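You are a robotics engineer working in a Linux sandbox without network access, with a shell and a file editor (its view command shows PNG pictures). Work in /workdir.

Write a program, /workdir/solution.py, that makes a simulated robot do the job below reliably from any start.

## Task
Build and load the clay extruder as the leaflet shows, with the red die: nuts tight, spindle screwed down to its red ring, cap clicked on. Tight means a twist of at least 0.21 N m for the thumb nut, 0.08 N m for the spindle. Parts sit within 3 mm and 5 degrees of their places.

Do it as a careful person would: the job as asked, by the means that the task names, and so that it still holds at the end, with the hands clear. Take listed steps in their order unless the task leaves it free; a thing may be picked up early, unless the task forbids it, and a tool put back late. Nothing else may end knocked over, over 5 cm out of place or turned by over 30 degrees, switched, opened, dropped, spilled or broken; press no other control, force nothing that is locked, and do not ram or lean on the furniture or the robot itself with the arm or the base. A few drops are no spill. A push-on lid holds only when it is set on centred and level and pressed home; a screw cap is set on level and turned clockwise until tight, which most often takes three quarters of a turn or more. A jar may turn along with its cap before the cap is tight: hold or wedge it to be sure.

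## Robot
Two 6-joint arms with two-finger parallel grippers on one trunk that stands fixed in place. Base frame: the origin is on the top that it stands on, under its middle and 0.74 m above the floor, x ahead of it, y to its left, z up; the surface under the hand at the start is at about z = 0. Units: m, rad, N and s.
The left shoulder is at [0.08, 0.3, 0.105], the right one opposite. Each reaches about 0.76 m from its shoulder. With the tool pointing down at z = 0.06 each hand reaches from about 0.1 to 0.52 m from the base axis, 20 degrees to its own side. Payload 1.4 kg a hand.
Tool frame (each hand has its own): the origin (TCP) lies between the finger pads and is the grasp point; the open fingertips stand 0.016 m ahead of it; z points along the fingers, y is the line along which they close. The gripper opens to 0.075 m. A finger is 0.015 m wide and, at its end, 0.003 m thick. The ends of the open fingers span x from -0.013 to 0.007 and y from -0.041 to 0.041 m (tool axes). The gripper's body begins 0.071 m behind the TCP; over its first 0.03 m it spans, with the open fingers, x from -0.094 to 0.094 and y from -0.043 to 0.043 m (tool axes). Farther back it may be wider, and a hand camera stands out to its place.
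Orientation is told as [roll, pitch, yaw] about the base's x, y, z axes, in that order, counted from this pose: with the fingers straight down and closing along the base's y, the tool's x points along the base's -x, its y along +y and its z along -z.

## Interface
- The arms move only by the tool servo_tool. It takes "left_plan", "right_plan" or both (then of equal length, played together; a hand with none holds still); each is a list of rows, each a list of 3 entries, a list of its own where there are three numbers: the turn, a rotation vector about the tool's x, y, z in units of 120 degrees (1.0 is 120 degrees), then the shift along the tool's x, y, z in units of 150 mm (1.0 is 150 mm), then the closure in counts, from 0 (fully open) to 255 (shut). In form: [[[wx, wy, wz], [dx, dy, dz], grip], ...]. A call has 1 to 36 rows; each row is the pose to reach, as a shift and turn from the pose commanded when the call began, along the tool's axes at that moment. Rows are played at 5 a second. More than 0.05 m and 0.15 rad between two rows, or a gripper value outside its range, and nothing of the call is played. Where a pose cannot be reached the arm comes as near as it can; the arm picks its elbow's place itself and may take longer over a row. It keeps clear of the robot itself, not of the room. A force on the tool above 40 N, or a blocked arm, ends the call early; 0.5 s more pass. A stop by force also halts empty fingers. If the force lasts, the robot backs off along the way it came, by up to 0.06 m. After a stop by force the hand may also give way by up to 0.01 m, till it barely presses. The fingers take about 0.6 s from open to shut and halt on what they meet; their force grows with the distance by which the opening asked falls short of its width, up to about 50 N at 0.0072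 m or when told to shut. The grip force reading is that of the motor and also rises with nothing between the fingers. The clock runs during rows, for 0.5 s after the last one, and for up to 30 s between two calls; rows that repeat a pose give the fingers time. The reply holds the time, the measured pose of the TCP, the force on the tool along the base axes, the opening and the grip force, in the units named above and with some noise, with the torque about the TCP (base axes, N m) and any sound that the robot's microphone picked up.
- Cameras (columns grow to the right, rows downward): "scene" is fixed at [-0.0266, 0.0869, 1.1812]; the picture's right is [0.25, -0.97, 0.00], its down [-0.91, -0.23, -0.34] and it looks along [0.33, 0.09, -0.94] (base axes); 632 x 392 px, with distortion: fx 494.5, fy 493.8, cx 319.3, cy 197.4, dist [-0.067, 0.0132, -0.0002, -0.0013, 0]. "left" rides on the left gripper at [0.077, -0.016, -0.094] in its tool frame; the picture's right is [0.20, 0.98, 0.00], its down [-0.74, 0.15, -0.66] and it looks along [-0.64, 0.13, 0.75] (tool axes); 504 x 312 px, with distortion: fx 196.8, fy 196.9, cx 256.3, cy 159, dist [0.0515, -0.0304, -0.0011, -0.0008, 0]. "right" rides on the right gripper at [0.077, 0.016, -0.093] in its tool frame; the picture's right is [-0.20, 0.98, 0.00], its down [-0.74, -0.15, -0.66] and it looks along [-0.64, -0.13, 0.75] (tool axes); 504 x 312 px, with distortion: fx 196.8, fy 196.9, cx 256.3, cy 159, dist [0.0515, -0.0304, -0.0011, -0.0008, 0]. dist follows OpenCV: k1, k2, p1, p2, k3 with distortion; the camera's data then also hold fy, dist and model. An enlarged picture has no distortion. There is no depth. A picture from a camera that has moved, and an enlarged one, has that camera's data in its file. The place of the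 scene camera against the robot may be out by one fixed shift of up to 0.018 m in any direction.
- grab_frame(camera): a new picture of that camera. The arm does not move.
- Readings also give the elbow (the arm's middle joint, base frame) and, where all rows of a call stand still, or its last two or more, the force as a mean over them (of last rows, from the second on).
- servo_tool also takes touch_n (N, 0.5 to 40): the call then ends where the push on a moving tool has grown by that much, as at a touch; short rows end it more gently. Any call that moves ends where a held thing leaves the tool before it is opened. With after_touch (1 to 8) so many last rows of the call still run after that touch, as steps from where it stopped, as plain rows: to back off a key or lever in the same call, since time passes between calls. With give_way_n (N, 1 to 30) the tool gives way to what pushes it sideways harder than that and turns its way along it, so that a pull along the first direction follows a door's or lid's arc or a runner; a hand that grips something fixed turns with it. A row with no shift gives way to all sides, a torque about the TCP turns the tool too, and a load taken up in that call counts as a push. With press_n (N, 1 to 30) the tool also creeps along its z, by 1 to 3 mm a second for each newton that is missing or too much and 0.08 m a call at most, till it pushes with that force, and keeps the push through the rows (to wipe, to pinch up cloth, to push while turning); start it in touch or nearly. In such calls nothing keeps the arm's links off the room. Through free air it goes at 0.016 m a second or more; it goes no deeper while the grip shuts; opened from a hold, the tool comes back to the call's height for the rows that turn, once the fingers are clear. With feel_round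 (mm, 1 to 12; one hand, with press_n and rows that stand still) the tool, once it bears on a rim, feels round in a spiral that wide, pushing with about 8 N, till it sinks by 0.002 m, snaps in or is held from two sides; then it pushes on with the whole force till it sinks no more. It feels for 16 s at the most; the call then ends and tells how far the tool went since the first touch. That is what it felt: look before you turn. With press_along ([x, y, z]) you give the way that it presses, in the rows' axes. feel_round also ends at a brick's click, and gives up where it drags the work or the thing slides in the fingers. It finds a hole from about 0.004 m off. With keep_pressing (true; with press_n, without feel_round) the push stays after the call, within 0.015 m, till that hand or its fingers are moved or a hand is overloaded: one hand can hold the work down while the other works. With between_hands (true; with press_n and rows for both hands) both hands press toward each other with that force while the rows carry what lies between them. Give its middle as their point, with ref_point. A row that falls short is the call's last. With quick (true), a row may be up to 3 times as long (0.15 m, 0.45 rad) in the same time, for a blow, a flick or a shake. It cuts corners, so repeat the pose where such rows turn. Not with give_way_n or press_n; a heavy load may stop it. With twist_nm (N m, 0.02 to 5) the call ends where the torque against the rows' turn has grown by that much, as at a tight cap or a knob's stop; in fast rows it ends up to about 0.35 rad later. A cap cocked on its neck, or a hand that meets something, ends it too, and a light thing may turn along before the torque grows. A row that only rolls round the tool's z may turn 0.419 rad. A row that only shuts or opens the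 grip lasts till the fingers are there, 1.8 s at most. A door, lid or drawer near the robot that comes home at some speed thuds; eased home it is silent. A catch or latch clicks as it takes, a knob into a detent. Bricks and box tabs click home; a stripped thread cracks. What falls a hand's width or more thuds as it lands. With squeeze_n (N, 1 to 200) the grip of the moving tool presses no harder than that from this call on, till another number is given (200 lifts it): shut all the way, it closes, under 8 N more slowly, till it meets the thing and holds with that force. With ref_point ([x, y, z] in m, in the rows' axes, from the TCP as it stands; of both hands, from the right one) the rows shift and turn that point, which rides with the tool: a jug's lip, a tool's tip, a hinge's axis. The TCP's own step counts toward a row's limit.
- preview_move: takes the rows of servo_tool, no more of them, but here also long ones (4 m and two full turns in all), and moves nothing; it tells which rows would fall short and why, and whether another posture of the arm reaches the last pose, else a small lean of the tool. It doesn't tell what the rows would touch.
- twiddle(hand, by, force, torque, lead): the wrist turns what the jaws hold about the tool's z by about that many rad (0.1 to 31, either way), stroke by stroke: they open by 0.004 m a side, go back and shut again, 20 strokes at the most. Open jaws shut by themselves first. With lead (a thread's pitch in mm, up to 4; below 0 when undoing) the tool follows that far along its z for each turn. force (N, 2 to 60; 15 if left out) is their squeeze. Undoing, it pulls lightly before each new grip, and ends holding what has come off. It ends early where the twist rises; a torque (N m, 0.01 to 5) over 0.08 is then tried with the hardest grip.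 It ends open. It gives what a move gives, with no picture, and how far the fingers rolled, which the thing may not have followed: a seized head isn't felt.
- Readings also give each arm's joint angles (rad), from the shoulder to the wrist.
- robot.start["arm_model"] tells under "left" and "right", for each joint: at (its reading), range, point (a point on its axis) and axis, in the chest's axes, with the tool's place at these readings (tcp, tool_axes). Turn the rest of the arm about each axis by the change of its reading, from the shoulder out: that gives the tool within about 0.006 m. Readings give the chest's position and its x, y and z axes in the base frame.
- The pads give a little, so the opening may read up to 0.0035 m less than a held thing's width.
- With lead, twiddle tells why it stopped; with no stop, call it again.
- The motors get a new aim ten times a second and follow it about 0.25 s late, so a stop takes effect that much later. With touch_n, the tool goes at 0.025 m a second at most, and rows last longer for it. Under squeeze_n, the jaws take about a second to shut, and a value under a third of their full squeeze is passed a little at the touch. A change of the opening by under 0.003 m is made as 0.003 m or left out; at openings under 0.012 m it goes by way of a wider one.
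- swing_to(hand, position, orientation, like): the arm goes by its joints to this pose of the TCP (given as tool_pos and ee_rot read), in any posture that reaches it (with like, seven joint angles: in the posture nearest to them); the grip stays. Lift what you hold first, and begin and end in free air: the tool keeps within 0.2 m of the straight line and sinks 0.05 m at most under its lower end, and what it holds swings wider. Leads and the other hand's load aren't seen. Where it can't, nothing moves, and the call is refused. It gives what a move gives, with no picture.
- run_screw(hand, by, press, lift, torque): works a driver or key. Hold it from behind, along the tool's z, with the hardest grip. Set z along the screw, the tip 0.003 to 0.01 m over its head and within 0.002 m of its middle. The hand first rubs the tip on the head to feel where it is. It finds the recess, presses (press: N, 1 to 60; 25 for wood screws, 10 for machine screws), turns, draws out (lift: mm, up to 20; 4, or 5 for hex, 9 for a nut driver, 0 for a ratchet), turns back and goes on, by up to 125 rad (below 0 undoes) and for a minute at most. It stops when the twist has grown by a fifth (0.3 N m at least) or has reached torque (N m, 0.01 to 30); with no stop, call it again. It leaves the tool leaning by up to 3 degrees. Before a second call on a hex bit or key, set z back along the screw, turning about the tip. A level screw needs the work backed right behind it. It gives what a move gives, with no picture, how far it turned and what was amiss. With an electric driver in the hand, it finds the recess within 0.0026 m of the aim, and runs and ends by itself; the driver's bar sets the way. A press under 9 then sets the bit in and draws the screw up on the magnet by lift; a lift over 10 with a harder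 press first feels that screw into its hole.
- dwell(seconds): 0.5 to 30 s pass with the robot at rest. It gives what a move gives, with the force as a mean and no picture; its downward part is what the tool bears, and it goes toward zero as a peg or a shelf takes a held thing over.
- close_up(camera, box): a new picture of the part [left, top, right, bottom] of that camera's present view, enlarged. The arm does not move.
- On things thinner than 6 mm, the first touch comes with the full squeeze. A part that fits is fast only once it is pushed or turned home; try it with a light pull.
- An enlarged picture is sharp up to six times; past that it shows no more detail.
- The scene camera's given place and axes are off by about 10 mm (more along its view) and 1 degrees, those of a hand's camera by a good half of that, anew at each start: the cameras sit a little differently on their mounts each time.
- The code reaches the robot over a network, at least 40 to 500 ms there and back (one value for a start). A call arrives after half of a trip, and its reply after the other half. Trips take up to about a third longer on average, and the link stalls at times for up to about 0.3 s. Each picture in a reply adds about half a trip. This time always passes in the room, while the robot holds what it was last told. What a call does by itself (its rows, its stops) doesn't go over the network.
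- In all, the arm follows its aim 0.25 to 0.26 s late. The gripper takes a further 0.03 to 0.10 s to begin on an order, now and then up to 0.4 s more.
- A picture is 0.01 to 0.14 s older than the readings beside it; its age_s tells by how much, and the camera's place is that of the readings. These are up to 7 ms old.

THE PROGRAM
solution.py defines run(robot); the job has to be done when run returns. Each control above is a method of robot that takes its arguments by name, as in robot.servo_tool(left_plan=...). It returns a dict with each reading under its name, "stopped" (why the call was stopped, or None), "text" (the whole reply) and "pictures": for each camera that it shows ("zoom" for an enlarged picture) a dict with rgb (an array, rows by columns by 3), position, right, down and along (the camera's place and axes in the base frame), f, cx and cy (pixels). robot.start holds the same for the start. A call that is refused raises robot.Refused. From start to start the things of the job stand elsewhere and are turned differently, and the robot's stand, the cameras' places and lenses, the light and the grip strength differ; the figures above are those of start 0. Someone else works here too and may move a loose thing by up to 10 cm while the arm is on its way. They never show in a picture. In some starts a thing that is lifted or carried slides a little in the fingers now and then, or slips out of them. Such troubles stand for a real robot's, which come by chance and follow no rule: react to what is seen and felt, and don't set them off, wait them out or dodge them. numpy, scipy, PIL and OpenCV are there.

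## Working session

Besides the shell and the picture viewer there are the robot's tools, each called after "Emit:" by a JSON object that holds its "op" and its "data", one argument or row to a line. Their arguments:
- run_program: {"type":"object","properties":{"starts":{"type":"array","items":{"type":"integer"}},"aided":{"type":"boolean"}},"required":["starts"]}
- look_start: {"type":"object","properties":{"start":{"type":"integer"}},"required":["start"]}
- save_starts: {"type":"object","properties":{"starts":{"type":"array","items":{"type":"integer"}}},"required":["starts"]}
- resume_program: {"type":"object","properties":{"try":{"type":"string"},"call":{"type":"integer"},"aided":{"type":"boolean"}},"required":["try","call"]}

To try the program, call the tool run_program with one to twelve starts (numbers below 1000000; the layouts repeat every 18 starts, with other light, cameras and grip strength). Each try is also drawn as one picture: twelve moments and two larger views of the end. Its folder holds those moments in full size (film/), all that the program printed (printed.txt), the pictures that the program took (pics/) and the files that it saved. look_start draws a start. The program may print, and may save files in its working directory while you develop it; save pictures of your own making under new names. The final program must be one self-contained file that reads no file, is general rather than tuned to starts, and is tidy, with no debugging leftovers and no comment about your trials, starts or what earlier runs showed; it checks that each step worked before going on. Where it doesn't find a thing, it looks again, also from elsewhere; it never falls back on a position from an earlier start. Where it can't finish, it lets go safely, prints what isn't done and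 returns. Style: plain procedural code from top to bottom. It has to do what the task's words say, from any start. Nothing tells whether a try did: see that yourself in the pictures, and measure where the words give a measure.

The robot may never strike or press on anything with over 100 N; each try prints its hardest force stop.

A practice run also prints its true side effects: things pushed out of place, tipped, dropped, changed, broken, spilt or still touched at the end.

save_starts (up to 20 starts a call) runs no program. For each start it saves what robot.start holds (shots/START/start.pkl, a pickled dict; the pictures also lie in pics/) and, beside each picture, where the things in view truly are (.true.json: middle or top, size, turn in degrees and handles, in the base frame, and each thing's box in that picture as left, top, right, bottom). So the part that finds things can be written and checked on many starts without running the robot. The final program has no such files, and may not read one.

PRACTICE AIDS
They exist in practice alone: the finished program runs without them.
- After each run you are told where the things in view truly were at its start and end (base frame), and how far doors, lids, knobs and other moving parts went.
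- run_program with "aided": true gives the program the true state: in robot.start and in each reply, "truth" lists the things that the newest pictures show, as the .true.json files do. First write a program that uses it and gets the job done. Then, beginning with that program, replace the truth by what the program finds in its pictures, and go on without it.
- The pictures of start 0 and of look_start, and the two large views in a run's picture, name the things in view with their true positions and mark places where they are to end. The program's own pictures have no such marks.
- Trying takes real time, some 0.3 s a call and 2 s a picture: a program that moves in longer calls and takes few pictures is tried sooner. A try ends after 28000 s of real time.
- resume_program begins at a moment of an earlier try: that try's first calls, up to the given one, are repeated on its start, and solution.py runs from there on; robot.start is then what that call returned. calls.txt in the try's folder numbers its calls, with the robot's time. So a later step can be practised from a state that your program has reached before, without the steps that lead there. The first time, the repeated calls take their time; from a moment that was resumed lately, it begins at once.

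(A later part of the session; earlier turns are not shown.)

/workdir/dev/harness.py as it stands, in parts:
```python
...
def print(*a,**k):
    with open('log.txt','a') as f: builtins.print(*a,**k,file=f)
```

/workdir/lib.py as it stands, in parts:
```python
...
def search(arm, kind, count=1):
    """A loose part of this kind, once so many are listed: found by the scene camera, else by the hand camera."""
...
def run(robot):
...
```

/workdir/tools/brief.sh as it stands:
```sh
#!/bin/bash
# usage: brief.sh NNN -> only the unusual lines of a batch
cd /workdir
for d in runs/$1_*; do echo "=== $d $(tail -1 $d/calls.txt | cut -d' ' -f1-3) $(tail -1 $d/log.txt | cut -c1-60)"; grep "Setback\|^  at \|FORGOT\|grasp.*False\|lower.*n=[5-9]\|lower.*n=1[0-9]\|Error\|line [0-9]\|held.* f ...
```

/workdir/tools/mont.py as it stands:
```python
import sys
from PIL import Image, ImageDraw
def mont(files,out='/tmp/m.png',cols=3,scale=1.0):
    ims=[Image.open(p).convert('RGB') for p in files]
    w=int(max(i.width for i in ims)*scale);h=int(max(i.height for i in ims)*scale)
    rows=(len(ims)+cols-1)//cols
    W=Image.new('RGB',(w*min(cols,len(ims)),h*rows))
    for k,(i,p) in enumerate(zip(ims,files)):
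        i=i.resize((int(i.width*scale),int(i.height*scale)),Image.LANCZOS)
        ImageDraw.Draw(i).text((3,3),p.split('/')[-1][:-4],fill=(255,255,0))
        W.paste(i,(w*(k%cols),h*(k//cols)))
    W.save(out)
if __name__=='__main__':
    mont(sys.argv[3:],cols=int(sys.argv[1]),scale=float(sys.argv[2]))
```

Emit:
{"op": "run_program", "data": {
  "starts": [78,84,90,91,92,93,94,95,96,97,98,99]
}}

```text
start 78: the program ran to its end; ended at 1972 s after 861 calls; force stops 0; side effects: none; picture: runs/080_start78/film.png
truly, at the start (base frame, m): strap die middle [0.099, 0.466, 0.008], turned 156.0 degrees; extruder barrel middle [0.491, 0.329, 0.043], turned 177.0 degrees; clay slug middle [0.394, 0.632, 0.015], turned -59.0 degrees; clay slug middle [0.488, 0.572, 0.015], turned 80.0 degrees; piston middle [0.433, 0.501, 0.018], turned -159.0 degrees; crosshead middle [0.104, 0.117, 0.007], turned 132.0 degrees; wing handle middle [0.217, 0.324, 0.009], turned 25.0 degrees; thumb nut middle [0.468, 0.189, 0.008], turned -18.0 degrees; thumb nut middle [0.282, 0.038, 0.008], turned -96.0 degrees; spindle middle [0.502, 0.058, 0.013], turned -73.0 degrees; lock cap middle [0.173, 0.217, 0.009], turned 27.0 degrees; coil die middle [0.265, 0.61, 0.008], turned -70.0 degrees; long ware board middle [0.48, -0.2, 0.006], turned -88.0 degrees; star die middle [0.255, 0.43, 0.008], turned -70.0 degrees; bagged clay middle [0.45, 0.85, 0.043], turned -94.0 degrees; spindle block middle [0.425, 0.1, 0.017], turned -90.0 degrees
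truly, at the end (base frame, m): strap die middle [0.36, 0.301, 0.06], turned 86.0 degrees; extruder barrel middle [0.36, 0.301, 0.105], turned 176.0 degrees; clay slug middle [0.359, 0.302, 0.113], turned -102.0 degrees; clay slug middle [0.361, 0.303, 0.083], turned 41.0 degrees; piston middle [0.359, 0.301, 0.146], turned 171.0 degrees; crosshead middle [0.361, 0.3, 0.174], turned 90.0 degrees; wing handle middle [0.361, 0.3, 0.248], turned 90.0 degrees; thumb nut middle [0.36, 0.244, 0.189], turned -13.0 degrees; thumb nut middle [0.36, 0.356, 0.189], turned -22.0 degrees; spindle middle [0.361, 0.3, 0.215], turned -116.0 degrees; lock cap middle [0.361, 0.3, 0.266], turned 117.0 degrees; star die middle [0.255, 0.43, 0.008], turned -70.0 degrees; coil die middle [0.265, 0.61, 0.008], turned -70.0 degrees

start 84: the program ran to its end; ended at 2160 s after 915 calls; force stops 0; side effects: none; picture: runs/080_start84/film.png
truly, at the start (base frame, m): strap die middle [0.483, -0.017, 0.008], turned 48.0 degrees; extruder barrel middle [0.484, -0.222, 0.043], turned 3.0 degrees; clay slug middle [0.147, -0.166, 0.015], turned -173.0 degrees; clay slug middle [0.378, 0.034, 0.015], turned -164.0 degrees; piston middle [0.458, 0.12, 0.018], turned 149.0 degrees; crosshead middle [0.319, -0.527, 0.007], turned 155.0 degrees; wing handle middle [0.175, 0.039, 0.009], turned 176.0 degrees; thumb nut middle [0.316, -0.358, 0.008], turned 152.0 degrees; thumb nut middle [0.171, -0.427, 0.008], turned 63.0 degrees; spindle middle [0.201, -0.301, 0.012], turned -112.0 degrees; lock cap middle [0.222, -0.43, 0.009], turned 137.0 degrees; bagged clay middle [0.45, 0.35, 0.043], turned -94.0 degrees; spindle block middle [0.425, -0.4, 0.017], turned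 -90.0 degrees; long ware board middle [0.48, -0.7, 0.006], turned -88.0 degrees; leaflet middle [0.656, -0.023, 0.133], turned -92.0 degrees; star die middle [0.255, -0.07, 0.008], turned -70.0 degrees
truly, at the end (base frame, m): strap die middle [0.36, -0.2, 0.06], turned 91.0 degrees; extruder barrel middle [0.36, -0.201, 0.105], turned 2.0 degrees; clay slug middle [0.359, -0.201, 0.083], turned 166.0 degrees; piston middle [0.36, -0.201, 0.146], turned 118.0 degrees; crosshead middle [0.361, -0.201, 0.174], turned -90.0 degrees; wing handle middle [0.361, -0.201, 0.248], turned 91.0 degrees; thumb nut middle [0.36, -0.144, 0.189], turned -157.0 degrees; thumb nut middle [0.36, -0.256, 0.189], turned -179.0 degrees; spindle middle [0.361, -0.201, 0.215], turned -118.0 degrees; lock cap middle [0.361, -0.201, 0.266], turned -148.0 degrees; spindle block middle [0.425, -0.4, 0.017], turned -90.0 degrees

start 90: the program ran to its end; ended at 2076 s after 940 calls; force stops 0; side effects: none; picture: runs/080_start90/film.png
truly, at the start (base frame, m): strap die middle [0.362, 0.547, 0.008], turned 95.0 degrees; extruder barrel middle [0.472, 0.431, 0.043], turned 148.0 degrees; clay slug middle [0.448, 0.272, 0.015], turned 134.0 degrees; clay slug middle [0.529, 0.215, 0.015], turned 136.0 degrees; piston middle [0.346, 0.642, 0.018], turned 155.0 degrees; crosshead middle [0.289, 0.06, 0.007], turned -84.0 degrees; wing handle middle [0.236, 0.282, 0.009], turned -150.0 degrees; thumb nut middle [0.231, -0.028, 0.008], turned 1.0 degrees; thumb nut middle [0.393, -0.049, 0.008], turned 118.0 degrees; spindle middle [0.183, 0.103, 0.012], turned 115.0 degrees; lock cap middle [0.185, 0.205, 0.009], turned -100.0 degrees; long ware board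 middle [0.48, -0.2, 0.006], turned -88.0 degrees; star die middle [0.255, 0.43, 0.008], turned -70.0 degrees; spindle block middle [0.425, 0.1, 0.017], turned -90.0 degrees; leaflet middle [0.639, 0.54, 0.133], turned -90.0 degrees; coil die middle [0.265, 0.61, 0.008], turned -70.0 degrees
truly, at the end (base frame, m): strap die middle [0.36, 0.301, 0.06], turned 90.0 degrees; extruder barrel middle [0.36, 0.301, 0.105], turned 148.0 degrees; clay slug middle [0.362, 0.3, 0.113], turned -145.0 degrees; clay slug middle [0.359, 0.303, 0.083], turned 149.0 degrees; piston middle [0.36, 0.3, 0.146], turned 112.0 degrees; crosshead middle [0.361, 0.3, 0.174], turned -90.0 degrees; wing handle middle [0.361, 0.3, 0.248], turned -90.0 degrees; thumb nut middle [0.36, 0.244, 0.189], turned 84.0 degrees; thumb nut middle [0.36, 0.356, 0.189], turned -165.0 degrees; spindle middle [0.361, 0.3, 0.215], turned -85.0 degrees; lock cap middle [0.361, 0.3, 0.266], turned -114.0 degrees; star die middle [0.255, 0.43, 0.008], turned -70.0 degrees; coil die middle [0.265, 0.61, 0.008], turned -70.0 degrees

start 91: the program ran to its end; ended at 2078 s after 891 calls; force stops 0; side effects: none; picture: runs/080_start91/film.png
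truly, at the start (base frame, m): strap die middle [0.431, 0.033, 0.008], turned 131.0 degrees; extruder barrel middle [0.453, -0.112, 0.043], turned 117.0 degrees; clay slug middle [0.479, -0.2, 0.015], turned -93.0 degrees; clay slug middle [0.453, 0.118, 0.015], turned 112.0 degrees; piston middle [0.33, 0.013, 0.018], turned -92.0 degrees; crosshead middle [0.387, -0.485, 0.007], turned 170.0 degrees; wing handle middle [0.24, -0.205, 0.009], turned -71.0 degrees; thumb nut middle [0.133, -0.207, 0.008], turned 108.0 degrees; thumb nut middle [0.212, -0.513, 0.008], turned -87.0 degrees; spindle middle [0.242, -0.404, 0.012], turned -26.0 degrees; bagged clay middle [0.45, 0.35, 0.043], turned -94.0 degrees; spindle block middle [0.425, -0.4, 0.017], turned -90.0 degrees; coil die middle [0.265, 0.11, 0.008], turned -70.0 degrees; star die middle [0.255, -0.07, 0.008], turned -70.0 degrees; leaflet middle [0.633, 0.012, 0.133], turned -85.0 degrees; long ware board middle [0.48, -0.7, 0.006], turned -88.0 degrees
truly, at the end (base frame, m): strap die middle [0.361, -0.2, 0.06], turned 95.0 degrees; extruder barrel middle [0.361, -0.199, 0.105], turned 78.0 degrees; clay slug middle [0.361, -0.198, 0.113], turned 74.0 degrees; piston middle [0.361, -0.199, 0.146], turned -121.0 degrees; crosshead middle [0.36, -0.199, 0.174], turned -90.0 degrees; wing handle middle [0.361, -0.199, 0.248], turned 90.0 degrees; thumb nut middle [0.36, -0.144, 0.189], turned 170.0 degrees; thumb nut middle [0.36, -0.256, 0.189], turned 7.0 degrees; spindle middle [0.36, -0.199, 0.215], turned -112.0 degrees; lock cap middle [0.36, -0.199, 0.266], turned -133.0 degrees; spindle block middle [0.425, -0.4, 0.017], turned -90.0 degrees

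start 92: the program ran to its end; ended at 1974 s after 800 calls; force stops 0; side effects: none; picture: runs/080_start92/film.png
truly, at the start (base frame, m): strap die middle [0.124, 0.472, 0.008], turned 78.0 degrees; extruder barrel middle [0.462, 0.355, 0.043], turned -130.0 degrees; clay slug middle [0.481, 0.197, 0.015], turned 161.0 degrees; clay slug middle [0.421, 0.54, 0.015], turned 60.0 degrees; piston middle [0.39, 0.443, 0.018], turned 134.0 degrees; crosshead middle [0.2, 0.082, 0.007], turned -30.0 degrees; wing handle middle [0.195, 0.252, 0.009], turned 11.0 degrees; thumb nut middle [0.401, -0.053, 0.008], turned -60.0 degrees; thumb nut middle [0.498, 0.135, 0.008], turned 173.0 degrees; spindle middle [0.47, 0.032, 0.013], turned 49.0 degrees; lock cap middle [0.349, -0.047, 0.009], turned 28.0 degrees; long ware board middle [0.48, -0.2, 0.006], turned -88.0 degrees; spindle block middle [0.425, 0.1, 0.017], turned -90.0 degrees; star die middle [0.255, 0.43, 0.008], turned -70.0 degrees; leaflet middle [0.655, 0.506, 0.133], turned -91.0 degrees; coil die middle [0.265, 0.61, 0.008], turned -70.0 degrees
truly, at the end (base frame, m): extruder barrel middle [0.359, 0.3, 0.105], turned -101.0 degrees; clay slug middle [0.36, 0.302, 0.083], turned 160.0 degrees; clay slug middle [0.362, 0.3, 0.113], turned 29.0 degrees; piston middle [0.359, 0.3, 0.146], turned 119.0 degrees; crosshead middle [0.36, 0.3, 0.174], turned -89.0 degrees; wing handle middle [0.361, 0.3, 0.248], turned 90.0 degrees; thumb nut middle [0.36, 0.244, 0.189], turned -17.0 degrees; thumb nut middle [0.36, 0.356, 0.189], turned -159.0 degrees; spindle middle [0.36, 0.3, 0.215], turned -142.0 degrees; lock cap middle [0.36, 0.3, 0.266], turned 72.0 degrees;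 star die middle [0.255, 0.43, 0.008], turned -70.0 degrees; coil die middle [0.265, 0.61, 0.008], turned -70.0 degrees

start 93: the program ran to its end; ended at 2155 s after 883 calls; force stops 0; side effects: none; picture: runs/080_start93/film.png
truly, at the start (base frame, m): strap die middle [0.174, -0.071, 0.008], turned 154.0 degrees; extruder barrel middle [0.366, 0.051, 0.043], turned 20.0 degrees; clay slug middle [0.469, -0.053, 0.015], turned -175.0 degrees; clay slug middle [0.524, -0.369, 0.015], turned -121.0 degrees; piston middle [0.439, -0.165, 0.018], turned -132.0 degrees; crosshead middle [0.288, -0.479, 0.007], turned -99.0 degrees; wing handle middle [0.29, -0.313, 0.009], turned 88.0 degrees; thumb nut middle [0.216, -0.382, 0.008], turned -29.0 degrees; thumb nut middle [0.134, -0.458, 0.008], turned -165.0 degrees; spindle middle [0.302, -0.621, 0.012], turned 11.0 degrees; lock cap middle [0.465, -0.385, 0.009], turned -67.0 degrees; bagged clay middle [0.45, 0.25, 0.043], turned -94.0 degrees; spindle block middle [0.425, -0.5, 0.017], turned -90.0 degrees; coil die middle [0.265, 0.01, 0.008], turned -70.0 degrees; star die middle [0.255, -0.17, 0.008], turned -70.0 degrees; leaflet middle [0.623, -0.065, 0.133], turned -87.0 degrees
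truly, at the end (base frame, m): extruder barrel middle [0.36, -0.301, 0.105], turned -25.0 degrees; piston middle [0.36, -0.3, 0.146], turned -147.0 degrees; crosshead middle [0.36, -0.3, 0.174], turned 90.0 degrees; wing handle middle [0.361, -0.3, 0.248], turned -89.0 degrees; thumb nut middle [0.36, -0.356, 0.189], turned 40.0 degrees; thumb nut middle [0.36, -0.244, 0.189], turned -2.0 degrees; spindle middle [0.36, -0.299, 0.215], turned -132.0 degrees; lock cap middle [0.36, -0.299, 0.266], turned -112.0 degrees; spindle block middle [0.425, -0.5, 0.017], turned -90.0 degrees

start 94: the program ran to its end; ended at 3357 s after 2122 calls; force stops 1, the hardest at 40 N; side effects: none; picture: runs/080_start94/film.png
truly, at the start (base frame, m): strap die middle [0.246, -0.291, 0.008], turned 112.0 degrees; extruder barrel middle [0.482, -0.252, 0.043], turned -43.0 degrees; clay slug middle [0.405, -0.128, 0.015], turned -31.0 degrees; clay slug middle [0.162, -0.352, 0.015], turned -101.0 degrees; piston middle [0.502, -0.063, 0.018], turned -19.0 degrees; crosshead middle [0.348, -0.428, 0.007], turned 5.0 degrees; wing handle middle [0.185, -0.464, 0.009], turned -23.0 degrees; thumb nut middle [0.498, -0.44, 0.008], turned 127.0 degrees; thumb nut middle [0.19, -0.662, 0.008], turned 81.0 degrees; spindle middle [0.189, -0.573, 0.012], turned -101.0 degrees; lock cap middle [0.307, -0.642, 0.009], turned 177.0 degrees; bagged clay middle [0.45, 0.25, 0.043], turned -94.0 degrees; spindle block middle [0.425, -0.5, 0.017], turned -90.0 degrees; coil die middle [0.265, 0.01, 0.008], turned -70.0 degrees; long ware board middle [0.48, -0.8, 0.006], turned -88.0 degrees; leaflet middle [0.657, -0.069, 0.133], turned -90.0 degrees
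truly, at the end (base frame, m): strap die middle [0.36, -0.3, 0.06], turned -90.0 degrees; extruder barrel middle [0.36, -0.3, 0.105], turned -75.0 degrees; clay slug middle [0.36, -0.3, 0.119], turned -87.0 degrees; piston middle [0.396, -0.096, 0.018], turned -15.0 degrees; crosshead middle [0.348, -0.428, 0.007], turned 5.0 degrees; wing handle middle [0.185, -0.464, 0.009], turned -23.0 degrees; thumb nut middle [0.498, -0.44, 0.008], turned 127.0 degrees; thumb nut middle [0.19, -0.662, 0.008], turned 81.0 degrees; spindle middle [0.189, -0.573, 0.012], turned -101.0 degrees; lock cap middle [0.307, -0.642, 0.009], turned 177.0 degrees; spindle block middle [0.425, -0.5, 0.017], turned -90.0 degrees

start 95: the program ran to its end; ended at 2084 s after 875 calls; force stops 1, the hardest at 40 N; side effects: none; picture: runs/080_start95/film.png
truly, at the start (base frame, m): strap die middle [0.084, -0.083, 0.008], turned 104.0 degrees; extruder barrel middle [0.38, 0.045, 0.043], turned -58.0 degrees; clay slug middle [0.216, -0.383, 0.015], turned 149.0 degrees; clay slug middle [0.449, -0.07, 0.015], turned 12.0 degrees; piston middle [0.382, 0.135, 0.018], turned 58.0 degrees; crosshead middle [0.502, -0.189, 0.007], turned -87.0 degrees; wing handle middle [0.302, -0.311, 0.009], turned 111.0 degrees; thumb nut middle [0.141, -0.152, 0.008], turned 94.0 degrees; thumb nut middle [0.229, -0.234, 0.008], turned -102.0 degrees; spindle middle [0.181, -0.491, 0.012], turned 157.0 degrees; lock cap middle [0.495, -0.407, 0.009], turned 143.0 degrees; bagged clay middle [0.45, 0.35, 0.043], turned -94.0 degrees; spindle block middle [0.425, -0.4, 0.017], turned -90.0 degrees; coil die middle [0.265, 0.11, 0.008], turned -70.0 degrees; star die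 middle [0.255, -0.07, 0.008], turned -70.0 degrees; leaflet middle [0.661, 0.037, 0.133], turned -88.0 degrees
truly, at the end (base frame, m): extruder barrel middle [0.359, -0.2, 0.105], turned -105.0 degrees; piston middle [0.359, -0.2, 0.146], turned 26.0 degrees; crosshead middle [0.36, -0.2, 0.174], turned -91.0 degrees; wing handle middle [0.361, -0.2, 0.248], turned -90.0 degrees; thumb nut middle [0.36, -0.256, 0.189], turned 128.0 degrees; thumb nut middle [0.36, -0.144, 0.189], turned -114.0 degrees; spindle middle [0.36, -0.2, 0.215], turned -84.0 degrees; lock cap middle [0.36, -0.2, 0.266], turned 158.0 degrees; spindle block middle [0.426, -0.4, 0.017], turned -90.0 degrees

start 96: the program ran to its end; ended at 3121 s after 1611 calls; force stops 0; side effects: none; picture: runs/080_start96/film.png
truly, at the start (base frame, m): strap die middle [0.099, 0.466, 0.008], turned 156.0 degrees; extruder barrel middle [0.491, 0.329, 0.043], turned 177.0 degrees; clay slug middle [0.394, 0.632, 0.015], turned -59.0 degrees; clay slug middle [0.488, 0.572, 0.015], turned 80.0 degrees; piston middle [0.433, 0.501, 0.018], turned -159.0 degrees; crosshead middle [0.104, 0.117, 0.007], turned 132.0 degrees; wing handle middle [0.217, 0.324, 0.009], turned 25.0 degrees; thumb nut middle [0.468, 0.189, 0.008], turned -18.0 degrees; thumb nut middle [0.282, 0.038, 0.008], turned -96.0 degrees; spindle middle [0.502, 0.058, 0.013], turned -73.0 degrees; lock cap middle [0.173, 0.217, 0.009], turned 27.0 degrees; coil die middle [0.265, 0.61, 0.008], turned -70.0 degrees; long ware board middle [0.48, -0.2, 0.006], turned -88.0 degrees; star die middle [0.255, 0.43, 0.008], turned -70.0 degrees; bagged clay middle [0.45, 0.85, 0.043], turned -94.0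 degrees; spindle block middle [0.425, 0.1, 0.017], turned -90.0 degrees
truly, at the end (base frame, m): strap die middle [0.36, 0.3, 0.06], turned 89.0 degrees; extruder barrel middle [0.359, 0.3, 0.105], turned 132.0 degrees; clay slug middle [0.36, 0.301, 0.113], turned -103.0 degrees; clay slug middle [0.36, 0.298, 0.083], turned 46.0 degrees; piston middle [0.359, 0.3, 0.146], turned 172.0 degrees; crosshead middle [0.36, 0.3, 0.174], turned 90.0 degrees; wing handle middle [0.217, 0.324, 0.009], turned 25.0 degrees; thumb nut middle [0.36, 0.244, 0.189], turned -17.0 degrees; thumb nut middle [0.36, 0.356, 0.189], turned -124.0 degrees; spindle middle [0.502, 0.058, 0.013], turned -73.0 degrees; lock cap middle [0.173, 0.217, 0.009], turned 27.0 degrees; star die middle [0.255, 0.43, 0.008], turned -70.0 degrees; coil die middle [0.265, 0.61, 0.008], turned -70.0 degrees

start 97: the program ran to its end; ended at 2174 s after 947 calls; force stops 0; side effects: none; picture: runs/080_start97/film.png
truly, at the start (base frame, m): strap die middle [0.232, 0.298, 0.008], turned -24.0 degrees; extruder barrel middle [0.149, 0.429, 0.043], turned 46.0 degrees; clay slug middle [0.473, 0.282, 0.015], turned -59.0 degrees; clay slug middle [0.362, 0.603, 0.015], turned -4.0 degrees; piston middle [0.463, 0.561, 0.018], turned 74.0 degrees; crosshead middle [0.158, 0.078, 0.007], turned -6.0 degrees; wing handle middle [0.207, 0.179, 0.009], turned -36.0 degrees; thumb nut middle [0.464, 0.361, 0.008], turned 102.0 degrees; thumb nut middle [0.311, 0.169, 0.008], turned 78.0 degrees; spindle middle [0.524, 0.174, 0.013], turned 5.0 degrees; lock cap middle [0.274, 0.073, 0.009], turned 115.0 degrees; long ware board middle [0.48, -0.2, 0.006], turned -88.0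 degrees; star die middle [0.255, 0.43, 0.008], turned -70.0 degrees; spindle block middle [0.425, 0.1, 0.017], turned -90.0 degrees; coil die middle [0.265, 0.61, 0.008], turned -70.0 degrees; leaflet middle [0.636, 0.525, 0.133], turned -89.0 degrees
truly, at the end (base frame, m): strap die middle [0.36, 0.3, 0.06], turned -91.0 degrees; extruder barrel middle [0.36, 0.3, 0.105], turned -132.0 degrees; clay slug middle [0.359, 0.301, 0.113], turned -90.0 degrees; clay slug middle [0.36, 0.299, 0.083], turned -50.0 degrees; piston middle [0.359, 0.3, 0.146], turned 44.0 degrees; crosshead middle [0.36, 0.299, 0.174], turned 91.0 degrees; wing handle middle [0.361, 0.299, 0.248], turned 90.0 degrees; thumb nut middle [0.36, 0.356, 0.189], turned -174.0 degrees; thumb nut middle [0.36, 0.244, 0.189], turned 121.0 degrees; spindle middle [0.36, 0.299, 0.215], turned -130.0 degrees; lock cap middle [0.36, 0.299, 0.266], turned 161.0 degrees; star die middle [0.255, 0.43, 0.008], turned -70.0 degrees; coil die middle [0.265, 0.61, 0.008], turned -70.0 degrees

start 98: the program ran to its end; ended at 2020 s after 798 calls; force stops 0; side effects: none; picture: runs/080_start98/film.png
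truly, at the start (base frame, m): strap die middle [0.366, 0.607, 0.008], turned -117.0 degrees; extruder barrel middle [0.493, 0.566, 0.043], turned -167.0 degrees; clay slug middle [0.293, 0.481, 0.015], turned 83.0 degrees; clay slug middle [0.437, 0.286, 0.015], turned 17.0 degrees; piston middle [0.438, 0.392, 0.018], turned -81.0 degrees; crosshead middle [0.506, 0.175, 0.007], turned 50.0 degrees; wing handle middle [0.204, 0.23, 0.009], turned 149.0 degrees; thumb nut middle [0.508, 0.281, 0.008], turned -8.0 degrees; thumb nut middle [0.277, -0.058, 0.008], turned -113.0 degrees; spindle middle [0.408, 0.131, 0.012], turned -73.0 degrees; lock cap middle [0.213, 0.149, 0.009], turned -32.0 degrees; coil die middle [0.265, 0.56, 0.008], turned -70.0 degrees; long ware board middle [0.48, -0.25, 0.006], turned -88.0 degrees; star die middle [0.255, 0.38, 0.008], turned -70.0 degrees; bagged clay middle [0.45, 0.8, 0.043], turned -94.0 degrees; spindle block middle [0.425, 0.05, 0.017], turned -90.0 degrees
truly, at the end (base frame, m): strap die middle [0.36, 0.25, 0.06], turned 87.0 degrees; extruder barrel middle [0.361, 0.25, 0.105], turned 164.0 degrees; clay slug middle [0.361, 0.249, 0.083], turned 22.0 degrees; clay slug middle [0.361, 0.249, 0.113], turned -69.0 degrees; piston middle [0.36, 0.25, 0.146], turned -111.0 degrees; crosshead middle [0.36, 0.25, 0.174], turned -90.0 degrees; wing handle middle [0.36, 0.25, 0.248], turned 89.0 degrees; thumb nut middle [0.36, 0.306, 0.189], turned 57.0 degrees; thumb nut middle [0.36, 0.194, 0.189], turned -50.0 degrees; spindle middle [0.36, 0.25, 0.215], turned -142.0 degrees; lock cap middle [0.36, 0.25, 0.266], turned 44.0 degrees; coil die middle [0.265, 0.56, 0.008], turned -70.0 degrees; star die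 middle [0.255, 0.38, 0.008], turned -70.0 degrees

start 99: the program ran to its end; ended at 2127 s after 831 calls; force stops 0; side effects: none; picture: runs/080_start99/film.png
truly, at the start (base frame, m): strap die middle [0.128, -0.181, 0.008], turned -101.0 degrees; extruder barrel middle [0.46, -0.029, 0.043], turned -121.0 degrees; clay slug middle [0.387, -0.328, 0.015], turned -174.0 degrees; clay slug middle [0.483, -0.123, 0.015], turned 48.0 degrees; piston middle [0.492, 0.104, 0.018], turned 69.0 degrees; crosshead middle [0.243, -0.415, 0.007], turned -177.0 degrees; wing handle middle [0.25, -0.334, 0.009], turned -173.0 degrees; thumb nut middle [0.306, -0.519, 0.008], turned 103.0 degrees; thumb nut middle [0.194, -0.527, 0.008], turned -15.0 degrees; spindle middle [0.535, -0.468, 0.012], turned 82.0 degrees; lock cap middle [0.462, -0.245, 0.009], turned 155.0 degrees; bagged clay middle [0.45, 0.35, 0.043], turned -94.0 degrees; coil die middle [0.265, 0.11, 0.008], turned -70.0 degrees; long ware board middle [0.48, -0.7, 0.006], turned -88.0 degrees; spindle block middle [0.425, -0.4, 0.017], turned -90.0 degrees; leaflet middle [0.649, 0.008, 0.133], turned -88.0 degrees
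truly, at the end (base frame, m): strap die middle [0.36, -0.2, 0.06], turned -90.0 degrees; extruder barrel middle [0.36, -0.199, 0.105], turned -151.0 degrees; piston middle [0.36, -0.2, 0.146], turned 38.0 degrees; crosshead middle [0.36, -0.199, 0.174], turned -90.0 degrees; wing handle middle [0.361, -0.199, 0.248], turned 91.0 degrees; thumb nut middle [0.36, -0.144, 0.189], turned -153.0 degrees; thumb nut middle [0.36, -0.256, 0.189], turned 70.0 degrees; spindle middle [0.36, -0.199, 0.215], turned -126.0 degrees; lock cap middle [0.36, -0.199, 0.266], turned 94.0 degrees; spindle block middle [0.425, -0.4, 0.017], turned -90.0 degrees
```

```bash
cd /workdir && tools/brief.sh 080 130 14; grep -h "slot in hand" runs/080_start78/log.txt runs/080_start91/log.txt runs/080_start98/log.txt runs/080_start90/log.txt runs/080_start97/log.txt | tr '\n' ' '
```

```text
=== runs/080_start78 861 1972.0 s The extruder is built and loaded.
=== runs/080_start84 915 2159.6 s The extruder is built and loaded.
  at grasp < take < insert < seat_die t 166.9
Setback: the fingers have missed the die.
  lower nut n=5 sight [ 1.   1.  -1.5] [ 0.7  1.6 10.9] >5 [0.7 1.7 6.7] >-2 [0.3 1.1 6.4] >-4 [0.4 1.2 6.3] >11 [ 0.2 -0.7 11.7] 
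=== runs/080_start90 940 2075.6 s The extruder is built and loaded.
=== runs/080_start91 891 2077.7 s The extruder is built and loaded.
  grasp 490 crosshead False lean 8 [ 373.9 -487.    -0.9] at 0 yaw 180  gap 49.6
=== runs/080_start92 800 1973.7 s The extruder is built and loaded.
=== runs/080_start93 883 2154.9 s The extruder is built and loaded.
=== runs/080_start94 2122 3357.0 s Not done: the piston, the crosshead, the first nut, the seco
  held 435 slug gap 41.0 fit 0.09/13 [2.1 0.3 8.9] lean 9.4 side 0.3 
  held 437 slug gap 41.0 fit 0.07/9 [2.1 0.3 8.9] lean 9.4 side 0.3 
  lower piston n=19 sight [ 1.2  1.  19.9] [ 7.7 -0.1 41.1] >14 [18.2 -0.5 41.3] >12 [17.8 -0.1 41.2] >22 [ 7.  -0.6 41.1] >14 [16
  at lower < lower < insert < seat_piston t 863.2
Setback: the piston does not go in.
  lower piston n=19 sight [-4.3  1.  16.2] [-0.1  0.2 21.1] >14 [-0.2  0.3 18.6] >12 [-0.3  0.3 18.2] >22 [-1.4  0.2 21.7] >14 [-1
  at lower < lower < insert < seat_piston t 1179.6
Setback: the piston does not go in.
  lower piston n=19 sight [-7.3  1.2 17.9] [-0.2 -0.2 21.9] >14 [ 0.8 -0.1 12.6] >6 [ 0.8  0.3 12.2] >4 [ 0.5  0.3 11.8] >22 [-2.1
  at lower < lower < insert < seat_piston t 1536.5
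Setback: the piston does not go in.
  lower piston n=19 sight [-6.9  1.4 18. ] [-2.3  1.2 19.6] >14 [-0.3  1.1 10.5] >6 [-0.7  0.5 10. ] >4 [-0.7  0.7 10.1] >22 [-3.9
  at lower < lower < insert < seat_piston t 1907.6
Setback: the piston does not go in.
=== runs/080_start95 875 2083.4 s The extruder is built and loaded.
  grasp 1999 cap False lean 32 [ 500.8 -405.7    0. ] at -1 yaw -0  gap 37.0
  at travel < grasp < take < insert < click_cap t 2026.3
Setback: STOP (stopped in row 6 (right hand): the force on the tool passed its limit at 40 N (the readings are from after the stop
=== runs/080_start96 1611 3121.1 s Not done: the spindle, the handle, the turn of the handle, t
  at grasp < take < start_thread < screw_in < fasten_spindle t 1482.8
Setback: the fingers have missed the spindle.
  not seen spindle FORGOTTEN
  at search < take < start_thread < screw_in < fasten_spindle t 1860.7
Setback: the spindle is not to be found.
  grasp 1963 spindle False lean 84 [559.8 616.8   3.1] at -9 yaw 90  gap 44.5
  at grasp < take < start_thread < screw_in < fasten_spindle t 2010.3
Setback: the fingers have missed the spindle.
  at grasp < take < start_thread < screw_in < fasten_spindle t 2153.7
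Setback: the fingers have missed the spindle.
  not seen spindle FORGOTTEN
  not seen spindle FORGOTTEN
  grasp 2293 spindle False lean 84 [570.1 582.4   5.5] at -9 yaw -90  gap 44.0
  at grasp < take < start_thread < screw_in < fasten_spindle t 2384.3
=== runs/080_start97 947 2173.6 s The extruder is built and loaded.
  at measure_held < measure_held < grasp < take < insert < seat_die t 151.0
Setback: the die is no longer between the fingers.
  at travel < bring < insert < seat_barrel t 249.3
Setback: STOP (stopped in row 16 (left hand): the held thing left the tool
=== runs/080_start98 798 2020.1 s The extruder is built and loaded.
  held 1862 handle gap 26.0 fit 0.36/27 [-1.8  0.2 13. ] lean -24.4 side 0.2 
=== runs/080_start99 831 2127.2 s The extruder is built and loaded.
  held 311 slug gap 41.4 fit 0.59/105 [-0.2 -1.3  8.5] lean 7.9 side 0.0 
  not seen nut FORGOTTEN
  grasp 991 nut False lean 30 [ 179.4 -529.4    0. ] at -0 yaw -60  gap 46.1
  held 1434 spindle gap 27.0 fit 0.58/96 [0.2 0.6 7.5] lean 100.3 side -0.2 
  slot in hand -2.0   slot in hand -1.0   slot in hand -4.0   slot in hand 0.0   slot in hand 4.0   slot in hand 4.0   slot in hand 4.0   slot in hand -2.0   slot in hand -1.0   slot in hand -5.0   slot in hand 0.0   slot in hand -1.0   slot in hand 2.0   slot in hand -2.0   slot in hand 0.0   slot in hand -0.0   slot in hand -2.0 
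```

```bash
cd /workdir && awk '/# load_slug/{p=1} p{print} /# seat_piston/{exit}' runs/080_start94/log.txt | cut -c1-190; echo; awk '/# fasten_spindle/{p=1} p{print}' runs/080_start96/log.txt | grep -v "kept" | cut -c1-130 | head -30; grep -n "cap" -B1 -A1 runs/080_start95/log.txt | sed -n 1,22p | cut -c1-150
```

```text
# load_slug 308.1
  not seen yellow die kept
  held 339 slug gap 41.4 fit 0.82/142 [ 0.9  0.3 11.9] lean 10.4 side 0.3 
  grasp 314 slug True lean 12 [ 415.3 -126.    -3. ] at -0 yaw 30  gap 41.4
  held 355 slug gap 41.4 fit 0.92/143 [ 0.9  0.3 11.4] lean 12.3 side 0.0 
  held 357 slug gap 41.4 fit 0.91/143 [ 0.9  0.4 11.3] lean 12.5 side 0.1 
  guide stand [ 2.   1.3 -1.4] 0.67/140
  lower slug n=1 sight [ 0.8  0.1 -3.5] [-0.5 -0.2 15.5] >7 [ 0.6 -0.2  5. ] >-2 [ 0.8 -0.  -3.5 -0.   0.3  0.1] [1.9 0.  1. ]
  bore 0.30
# load_slug 367.3
  detour slug room 11.4 lean 18 [ 187.8 -111.6    0. ]
  held 386 slug gap 41.0 fit 0.71/111 [ 0.5  0.2 13. ] lean -23.2 side 0.8 
  grasp 367 slug True lean 18 [ 172.1 -351.1   -1.9] at 0 yaw -45  gap 41.0
  laid [ 191.3 -110.7   35.1]
  held 425 slug gap 41.0 fit 0.79/139 [2.1 0.3 8.9] lean 9.4 side 0.3 
  grasp 406 slug True lean 12 [ 189.6 -109.2   -1.5] at -0 yaw -0  gap 41.0
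  held 435 slug gap 41.0 fit 0.09/13 [2.1 0.3 8.9] lean 9.4 side 0.3 
  held 437 slug gap 41.0 fit 0.07/9 [2.1 0.3 8.9] lean 9.4 side 0.3 
  guide stand [ 2.   0.9 -1.7] 0.69/152
  lower slug n=2 sight [9.7 1.2 1.4] [-0.2  0.5 15.4] >7 [7.8 0.8 9.3] >-2 [ 7.7 -0.1  8.3] >-4 [7.5 0.8 6.5] >16 [ 0.7  0.1 16.4] >7 [5.1 0.2 8.6] >-2 [ 9.8  0.1  1.4  0.  -2.8  0.1] [ 1.7 
  bore 0.77
# centre_slugs 472.4
  inspect barrel [-0.8  0.4 -0.8 -0.2  0.3  0. ] 0.82/99 []
# seat_piston 512.2

# fasten_spindle 1452.2
  detour spindle room 11.1 lean 82 [102.5 477.2   5.5]
  NOT HOLDING spindle 0.0
  at grasp < take < start_thread < screw_in < fasten_spindle t 1482.8
Setback: the fingers have missed the spindle.
  not seen spindle FORGOTTEN
  at search < take < start_thread < screw_in < fasten_spindle t 1860.7
Setback: the spindle is not to be found.
  fallen 1887 scene spindle  0.18 [553. 637.  12.] tilt 82 
  fallen 1909 scene spindle  0.18 [552. 638.  12.] tilt 82 
  fallen 1930 left spindle CH 0.23 [560. 564.  12.] tilt 82 
  fallen 1930 left spindle CH 0.23 [586. 570.  12.] tilt 82 
  fallen 1930 left spindle CH 0.24 [569. 630.  12.] tilt 82 
  fallen 1930 left spindle CH 0.29 [584. 570.  12.] tilt 82 
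  fallen 1930 left spindle CH 0.29 [584. 566.  12.] tilt 82 
  fallen 1963 left spindle listedCH 0.22 [563. 566.  12.] tilt 82 
  detour spindle room 10.6 lean 84 [ 16.7 495.    5.5]
  fallen 1978 left spindle listedCH 0.23 [549. 569.  10.] tilt 82 
  grasp 1963 spindle False lean 84 [559.8 616.8   3.1] at -9 yaw 90  gap 44.5
  detour spindle room 10.9 lean 84 [ -3.3 455.    5.5]
  fallen 1986 left spindle listedCH 0.26 [554. 573.  10.] tilt 82 
  NOT HOLDING spindle 0.0
  at grasp < take < start_thread < screw_in < fasten_spindle t 2010.3
Setback: the fingers have missed the spindle.
  fallen 2010 left spindle  0.22 [545. 636.  12.] tilt 82 
  fallen 2010 left spindle  0.15 [572. 346.  12.] tilt 82 
  fallen 2010 left spindle CH 0.17 [551. 520.  12.] tilt 82 
  fallen 2010 left spindle  0.14 [579. 329.  12.] tilt 82 
  fallen 2046 scene spindle  0.19 [553. 638.  12.] tilt 82 
  fallen 2067 scene spindle  0.19 [552. 637.  12.] tilt 82 
101-  inspect handle [ 0.2  0.2 -0.   0.1  2.2 -0.4] 0.83/139 []
102:# click_cap 1991.9
103-  not seen block kept
104:  not seen cap kept
105:  grasp 1999 cap False lean 32 [ 500.8 -405.7    0. ] at -1 yaw -0  gap 37.0
106-  not seen block kept
107-  STOP stopped in row 6 (right hand): the force on the tool passed its limit  2025.3
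108:  at travel < grasp < take < insert < click_cap t 2026.3
109-Setback: the arm was stopped on its way (stopped in row 6 (right hand): the force on the tool passed its limit at 40 N (the readings are from afte
110-  not seen block kept
111:  held 2044 cap gap 20.8 fit 0.92/106 [-0.8  0.  14.2] lean 32.2 side 0.0 
112:  grasp 2030 cap True lean 32 [ 500.6 -406.3    0. ] at -1 yaw -0 FAINT gap 20.8
113:  held 2052 cap gap 20.8 fit 0.94/112 [-0.8  0.  14.1] lean 32.0 side -0.1 
114:  held 2054 cap gap 20.8 fit 0.94/110 [-0.8  0.  14.1] lean 32.1 side -0.1 
115-  guide crosshead [ 0.4 -0.1 -0.4] 0.97/34
116:  lower cap n=1 sight [ 1.2 -0.1 -0.2] [ 0.7  0.  11. ] >5 [1.2 0.1 4.3] >-2 [ 1.2 -0.  -0.2  0.1 -0.4 -0.1] [0.9 0.6 1.9]
117-  HEARD snap 2073.9
118:  inspect cap [ 0.5 -0.1 -0.7  0.3  1.2 -0. ] 0.99/88 []
119-# stand_back 2078.8
```

```bash
cd /workdir && python3 - <<'E'
import glob,re,subprocess
def pics(run,t0,t1):
    C=[l.split() for l in open(f'runs/{run}/calls.txt')]
    P=sorted(glob.glob(f'runs/{run}/pics/*_zoom.png'),key=lambda f:int(re.search(r'/(\d+)_',f.split('pics')[1])[1]))
    Z=[c for c in C if c[3]=='close_up']
    return [(p,c[1]) for p,c in zip(P,Z) if t0<=float(c[1])<=t1]
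a=pics('080_start94',424,472);b=pics('080_start96',1452,1484);print([(p.split('/')[-1],t) for p,t in a+b])
subprocess.run(['python3','tools/mont.py','4','.7',*[p for p,_ in (a+b)[:16]]])
E
grep -h spindle runs/080_start96/checks.txt | head -8
```

```text
[('306_zoom.png', '425.4'), ('309_zoom.png', '435.2'), ('311_zoom.png', '437.5'), ('312_zoom.png', '438.4'), ('752_zoom.png', '1452.4'), ('755_zoom.png', '1459.0'), ('756_zoom.png', '1460.6'), ('757_zoom.png', '1461.4'), ('758_zoom.png', '1462.4'), ('759_zoom.png', '1463.6'), ('760_zoom.png', '1464.7'), ('763_zoom.png', '1471.2'), ('769_zoom.png', '1483.0')]
1040 spindle 0.012 0.40 -3.8 7.6 -0.0
1459 spindle 0.012 0.41 -1.0 -1.2 0.0
1471 spindle 0.008 0.45 -1.4 -4.0 -3.0
1612 spindle 0.012 0.08 -16.5 -3.0 0.0
1963 spindle 0.012 0.22 -0.2 2.8 0.0
1978 spindle 0.008 0.23 -7.8 1.4 -2.4
1986 spindle 0.008 0.26 2.2 5.0 -0.4
2112 spindle 0.012 0.23 -0.4 -4.7 0.0
```

View /tmp/m.png

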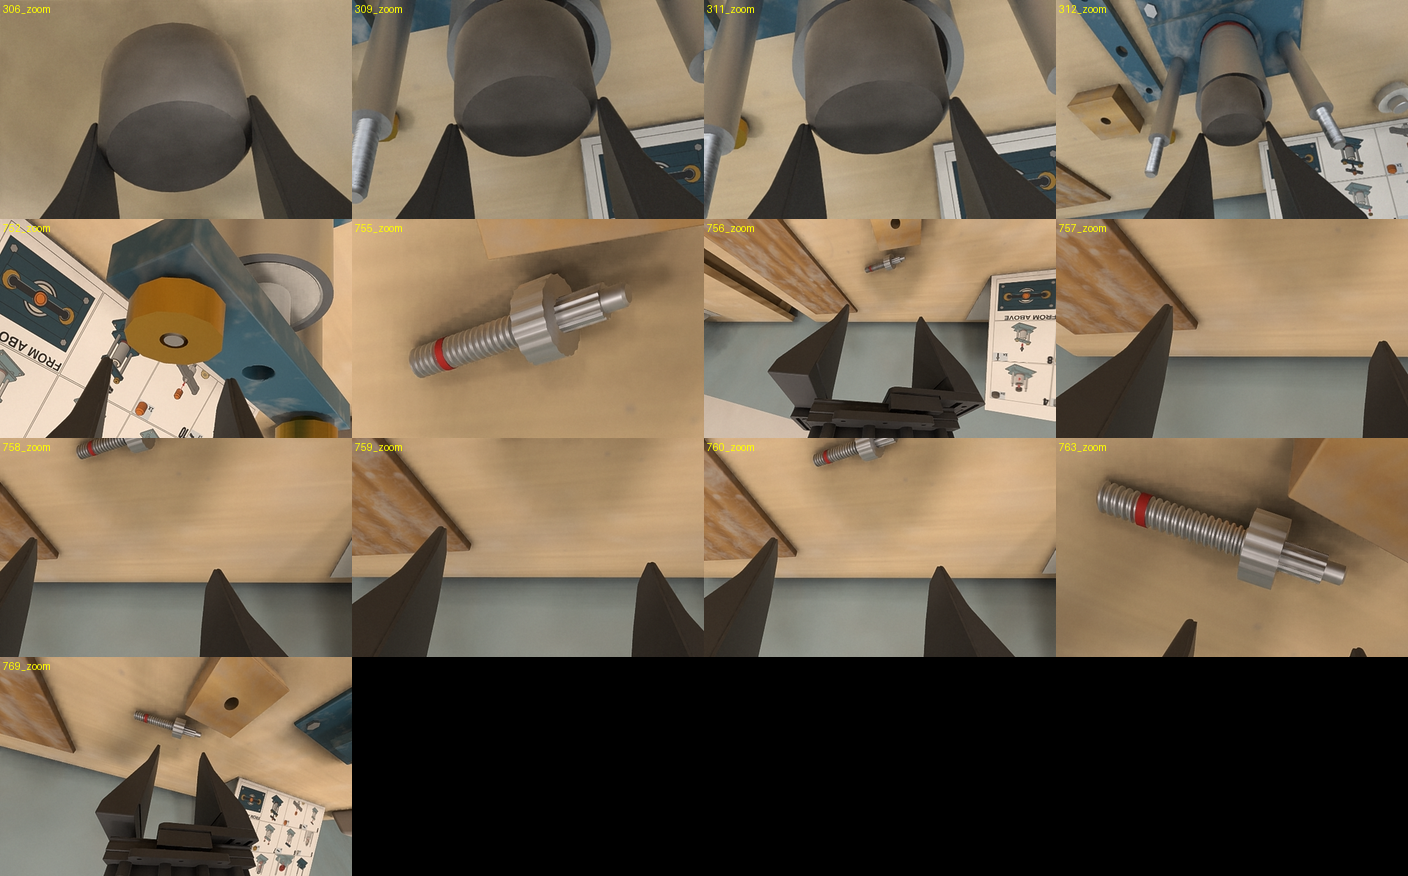

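```bash
cd /workdir && python3 - <<'E'
import glob,re,numpy as np
from collections import defaultdict
np.set_printoptions(precision=2,suppress=True,linewidth=200)
runs=[d for p in ('057','059','079','080') for d in glob.glob(f'runs/{p}_start*')]
H=defaultdict(list);L=defaultdict(list);B=defaultdict(list);Q=defaultdict(list);Z=defaultdict(list)
for d in runs:
    step=''
    for l in open(d+'/log.txt'):
        if l[0]=='#': step=l.split()[1];n=0
        m=re.search(r'held \d+ ([a-z ]+) gap .* fit ([\d.]+)',l)
        if m: H[m[1]].append(float(m[2]))
        m=re.search(r'lower (\w+) n=(\d+) sight \[(.*?)\]',l)
        if m and int(m[2])<19: v=list(map(float,m[3].split()));L[m[1]].append(np.hypot(*v[:2]))
        m=re.search(r'bore ([\d.]+)',l)
        if m and '079' not in d: B[step].append(float(m[1]))
    if '079' in d: continue
    for l in open(d+'/checks.txt'):
        w=l.split()
        if w[3]!='nan':
            Q[w[1]].append(float(w[3]))
            if w[2]=='0.008': Z[w[1]].append(float(w[-1]))
for k,v in H.items(): print('held',k,len(v),np.sort(v)[:9],np.median(v))
for k,v in L.items(): print('lateral',k,len(v),np.sort(v)[-6:],np.median(v))
for k,v in B.items(): print('bore',k,len(v),np.sort(v)[:4],np.sort(v)[-9:])
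for k,v in Q.items(): print('check',k,len(v),np.percentile(v,[2,10,25,50,90]),'dz',np.percentile(Z[k],[5,25,50,75,95]) if Z[k] else '', np.mean(np.array(Z[k])<=-2.95).round(2) if Z[k] else '')
E
grep -h "spindle" runs/080_start78/log.txt | head -5 | cut -c1-140
```

```text
held die 168 [0.87 0.87 0.88 0.88 0.88 0.89 0.89 0.89 0.89] 0.93
held barrel 150 [0.73 0.73 0.75 0.76 0.76 0.76 0.76 0.76 0.76] 0.82
held slug 294 [0.07 0.09 0.59 0.6  0.61 0.62 0.62 0.63 0.64] 0.89
held piston 168 [0.23 0.3  0.32 0.67 0.68 0.71 0.72 0.75 0.77] 0.91
held crosshead 127 [0.49 0.56 0.6  0.78 0.79 0.8  0.82 0.83 0.85] 0.95
held nut 258 [0.63 0.81 0.82 0.82 0.82 0.82 0.83 0.83 0.83] 0.93
held spindle 164 [0.36 0.43 0.46 0.48 0.5  0.54 0.56 0.57 0.57] 0.72
held handle 171 [0.18 0.18 0.34 0.36 0.56 0.64 0.7  0.74 0.74] 0.94
held cap 121 [0.63 0.76 0.77 0.82 0.83 0.83 0.84 0.84 0.84] 0.91
held tipped nut 2 [0.82 0.83] 0.825
held tipped slug 7 [0.38 0.68 0.71 0.77 0.88 0.93 0.98] 0.77
held tipped cap 6 [0.67 0.78 0.84 0.93 0.95 0.98] 0.885
held tipped barrel 8 [0.73 0.74 0.74 0.75 0.75 0.79 0.79 0.8 ] 0.75
held tipped piston 2 [0.71 0.85] 0.78
lateral die 45 [0.82 0.82 0.89 0.91 1.03 1.39] 0.5099019513592785
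lateral barrel 45 [1.3  1.33 1.33 1.36 1.5  1.58] 0.806225774829855
lateral slug 87 [2.01 2.06 2.06 2.26 2.33 9.77] 0.7615773105863908
lateral piston 41 [ 1.04  1.08  1.14  1.3   1.51 11.76] 0.6082762530298219
lateral crosshead 40 [1.91 2.01 2.13 2.41 2.81 3.67] 1.1610967233145622
lateral nut 68 [1.8  1.82 1.92 2.18 2.71 2.75] 1.242783312820361
lateral spindle 33 [2.33 2.53 2.56 2.62 2.77 3.52] 1.746424919657298
lateral handle 32 [0.95 1.   1.02 1.08 1.33 1.44] 0.6203658925317489
lateral cap 32 [1.3  1.34 1.36 1.41 1.5  1.7 ] 0.7839015427081228
bore load_slug 72 [0.25 0.27 0.27 0.28] [0.5  0.51 0.52 0.53 0.54 0.54 0.55 0.56 0.77]
bore seat_piston 35 [1.02 1.03 1.03 1.04] [1.2  1.2  1.2  1.26 1.26 1.26 1.27 1.28 1.4 ]
check die 112 [0.46 0.58 0.74 0.77 0.81] dz [-1.4   0.    0.35  1.    1.69] 0.0
check barrel 97 [0.05 0.26 0.31 0.38 0.54] dz [-3.  -2.8 -1.8 -1.  -0.1] 0.22
check nut 217 [0.53 0.63 0.69 0.76 0.81] dz [-3.   -2.22 -0.75 -0.03  0.4 ] 0.18
check piston 123 [0.59 0.68 0.77 0.83 0.86] dz [-3.   -2.45 -1.7  -0.25  0.05] 0.18
check slug 177 [0.3  0.36 0.39 0.43 0.49] dz [-3.  -3.  -2.2 -1.1  0. ] 0.36
check green_die 49 [0.54 0.62 0.65 0.66 0.7 ] dz  
check crosshead 127 [0.1  0.14 0.29 0.63 0.71] dz [-3.   -1.9  -0.6  -0.03  1.3 ] 0.17
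check block 71 [0.47 0.51 0.55 0.59 0.68] dz  
check spindle 218 [0.06 0.26 0.4  0.44 0.53] dz [-3.   -2.4  -1.3   0.    0.03] 0.16
check cap 127 [0.38 0.59 0.68 0.75 0.83] dz [-2.84 -2.1  -1.5  -0.9  -0.12] 0.07
check yellow_die 63 [0.68 0.7  0.73 0.75 0.78] dz  
check handle 196 [0.29 0.46 0.59 0.66 0.74] dz [-2.64 -1.15 -0.5   0.    0.21] 0.05
check tipped_nut 3 [0.47 0.49 0.54 0.61 0.69] dz [-3. -3. -3. -3. -3.] 1.0
check tipped_barrel 2 [0.51 0.52 0.53 0.54 0.56] dz [0.3 0.3 0.3 0.3 0.3] 0.0
# fasten_spindle 1258.0
  detour spindle room 7.1 lean 58 [323.4  97.    5.5]
  held 1289 spindle gap 26.9 fit 0.72/107 [-1.   0.6 13.4] lean -57.2 side 0.4 
  grasp 1264 spindle True lean 58 [531.2  26.1   2.5] at 4 yaw -172  gap 26.9
  held 1331 spindle gap 26.9 fit 0.89/144 [-1.3  0.8  9.1] lean 46.5 side 1.5 
```

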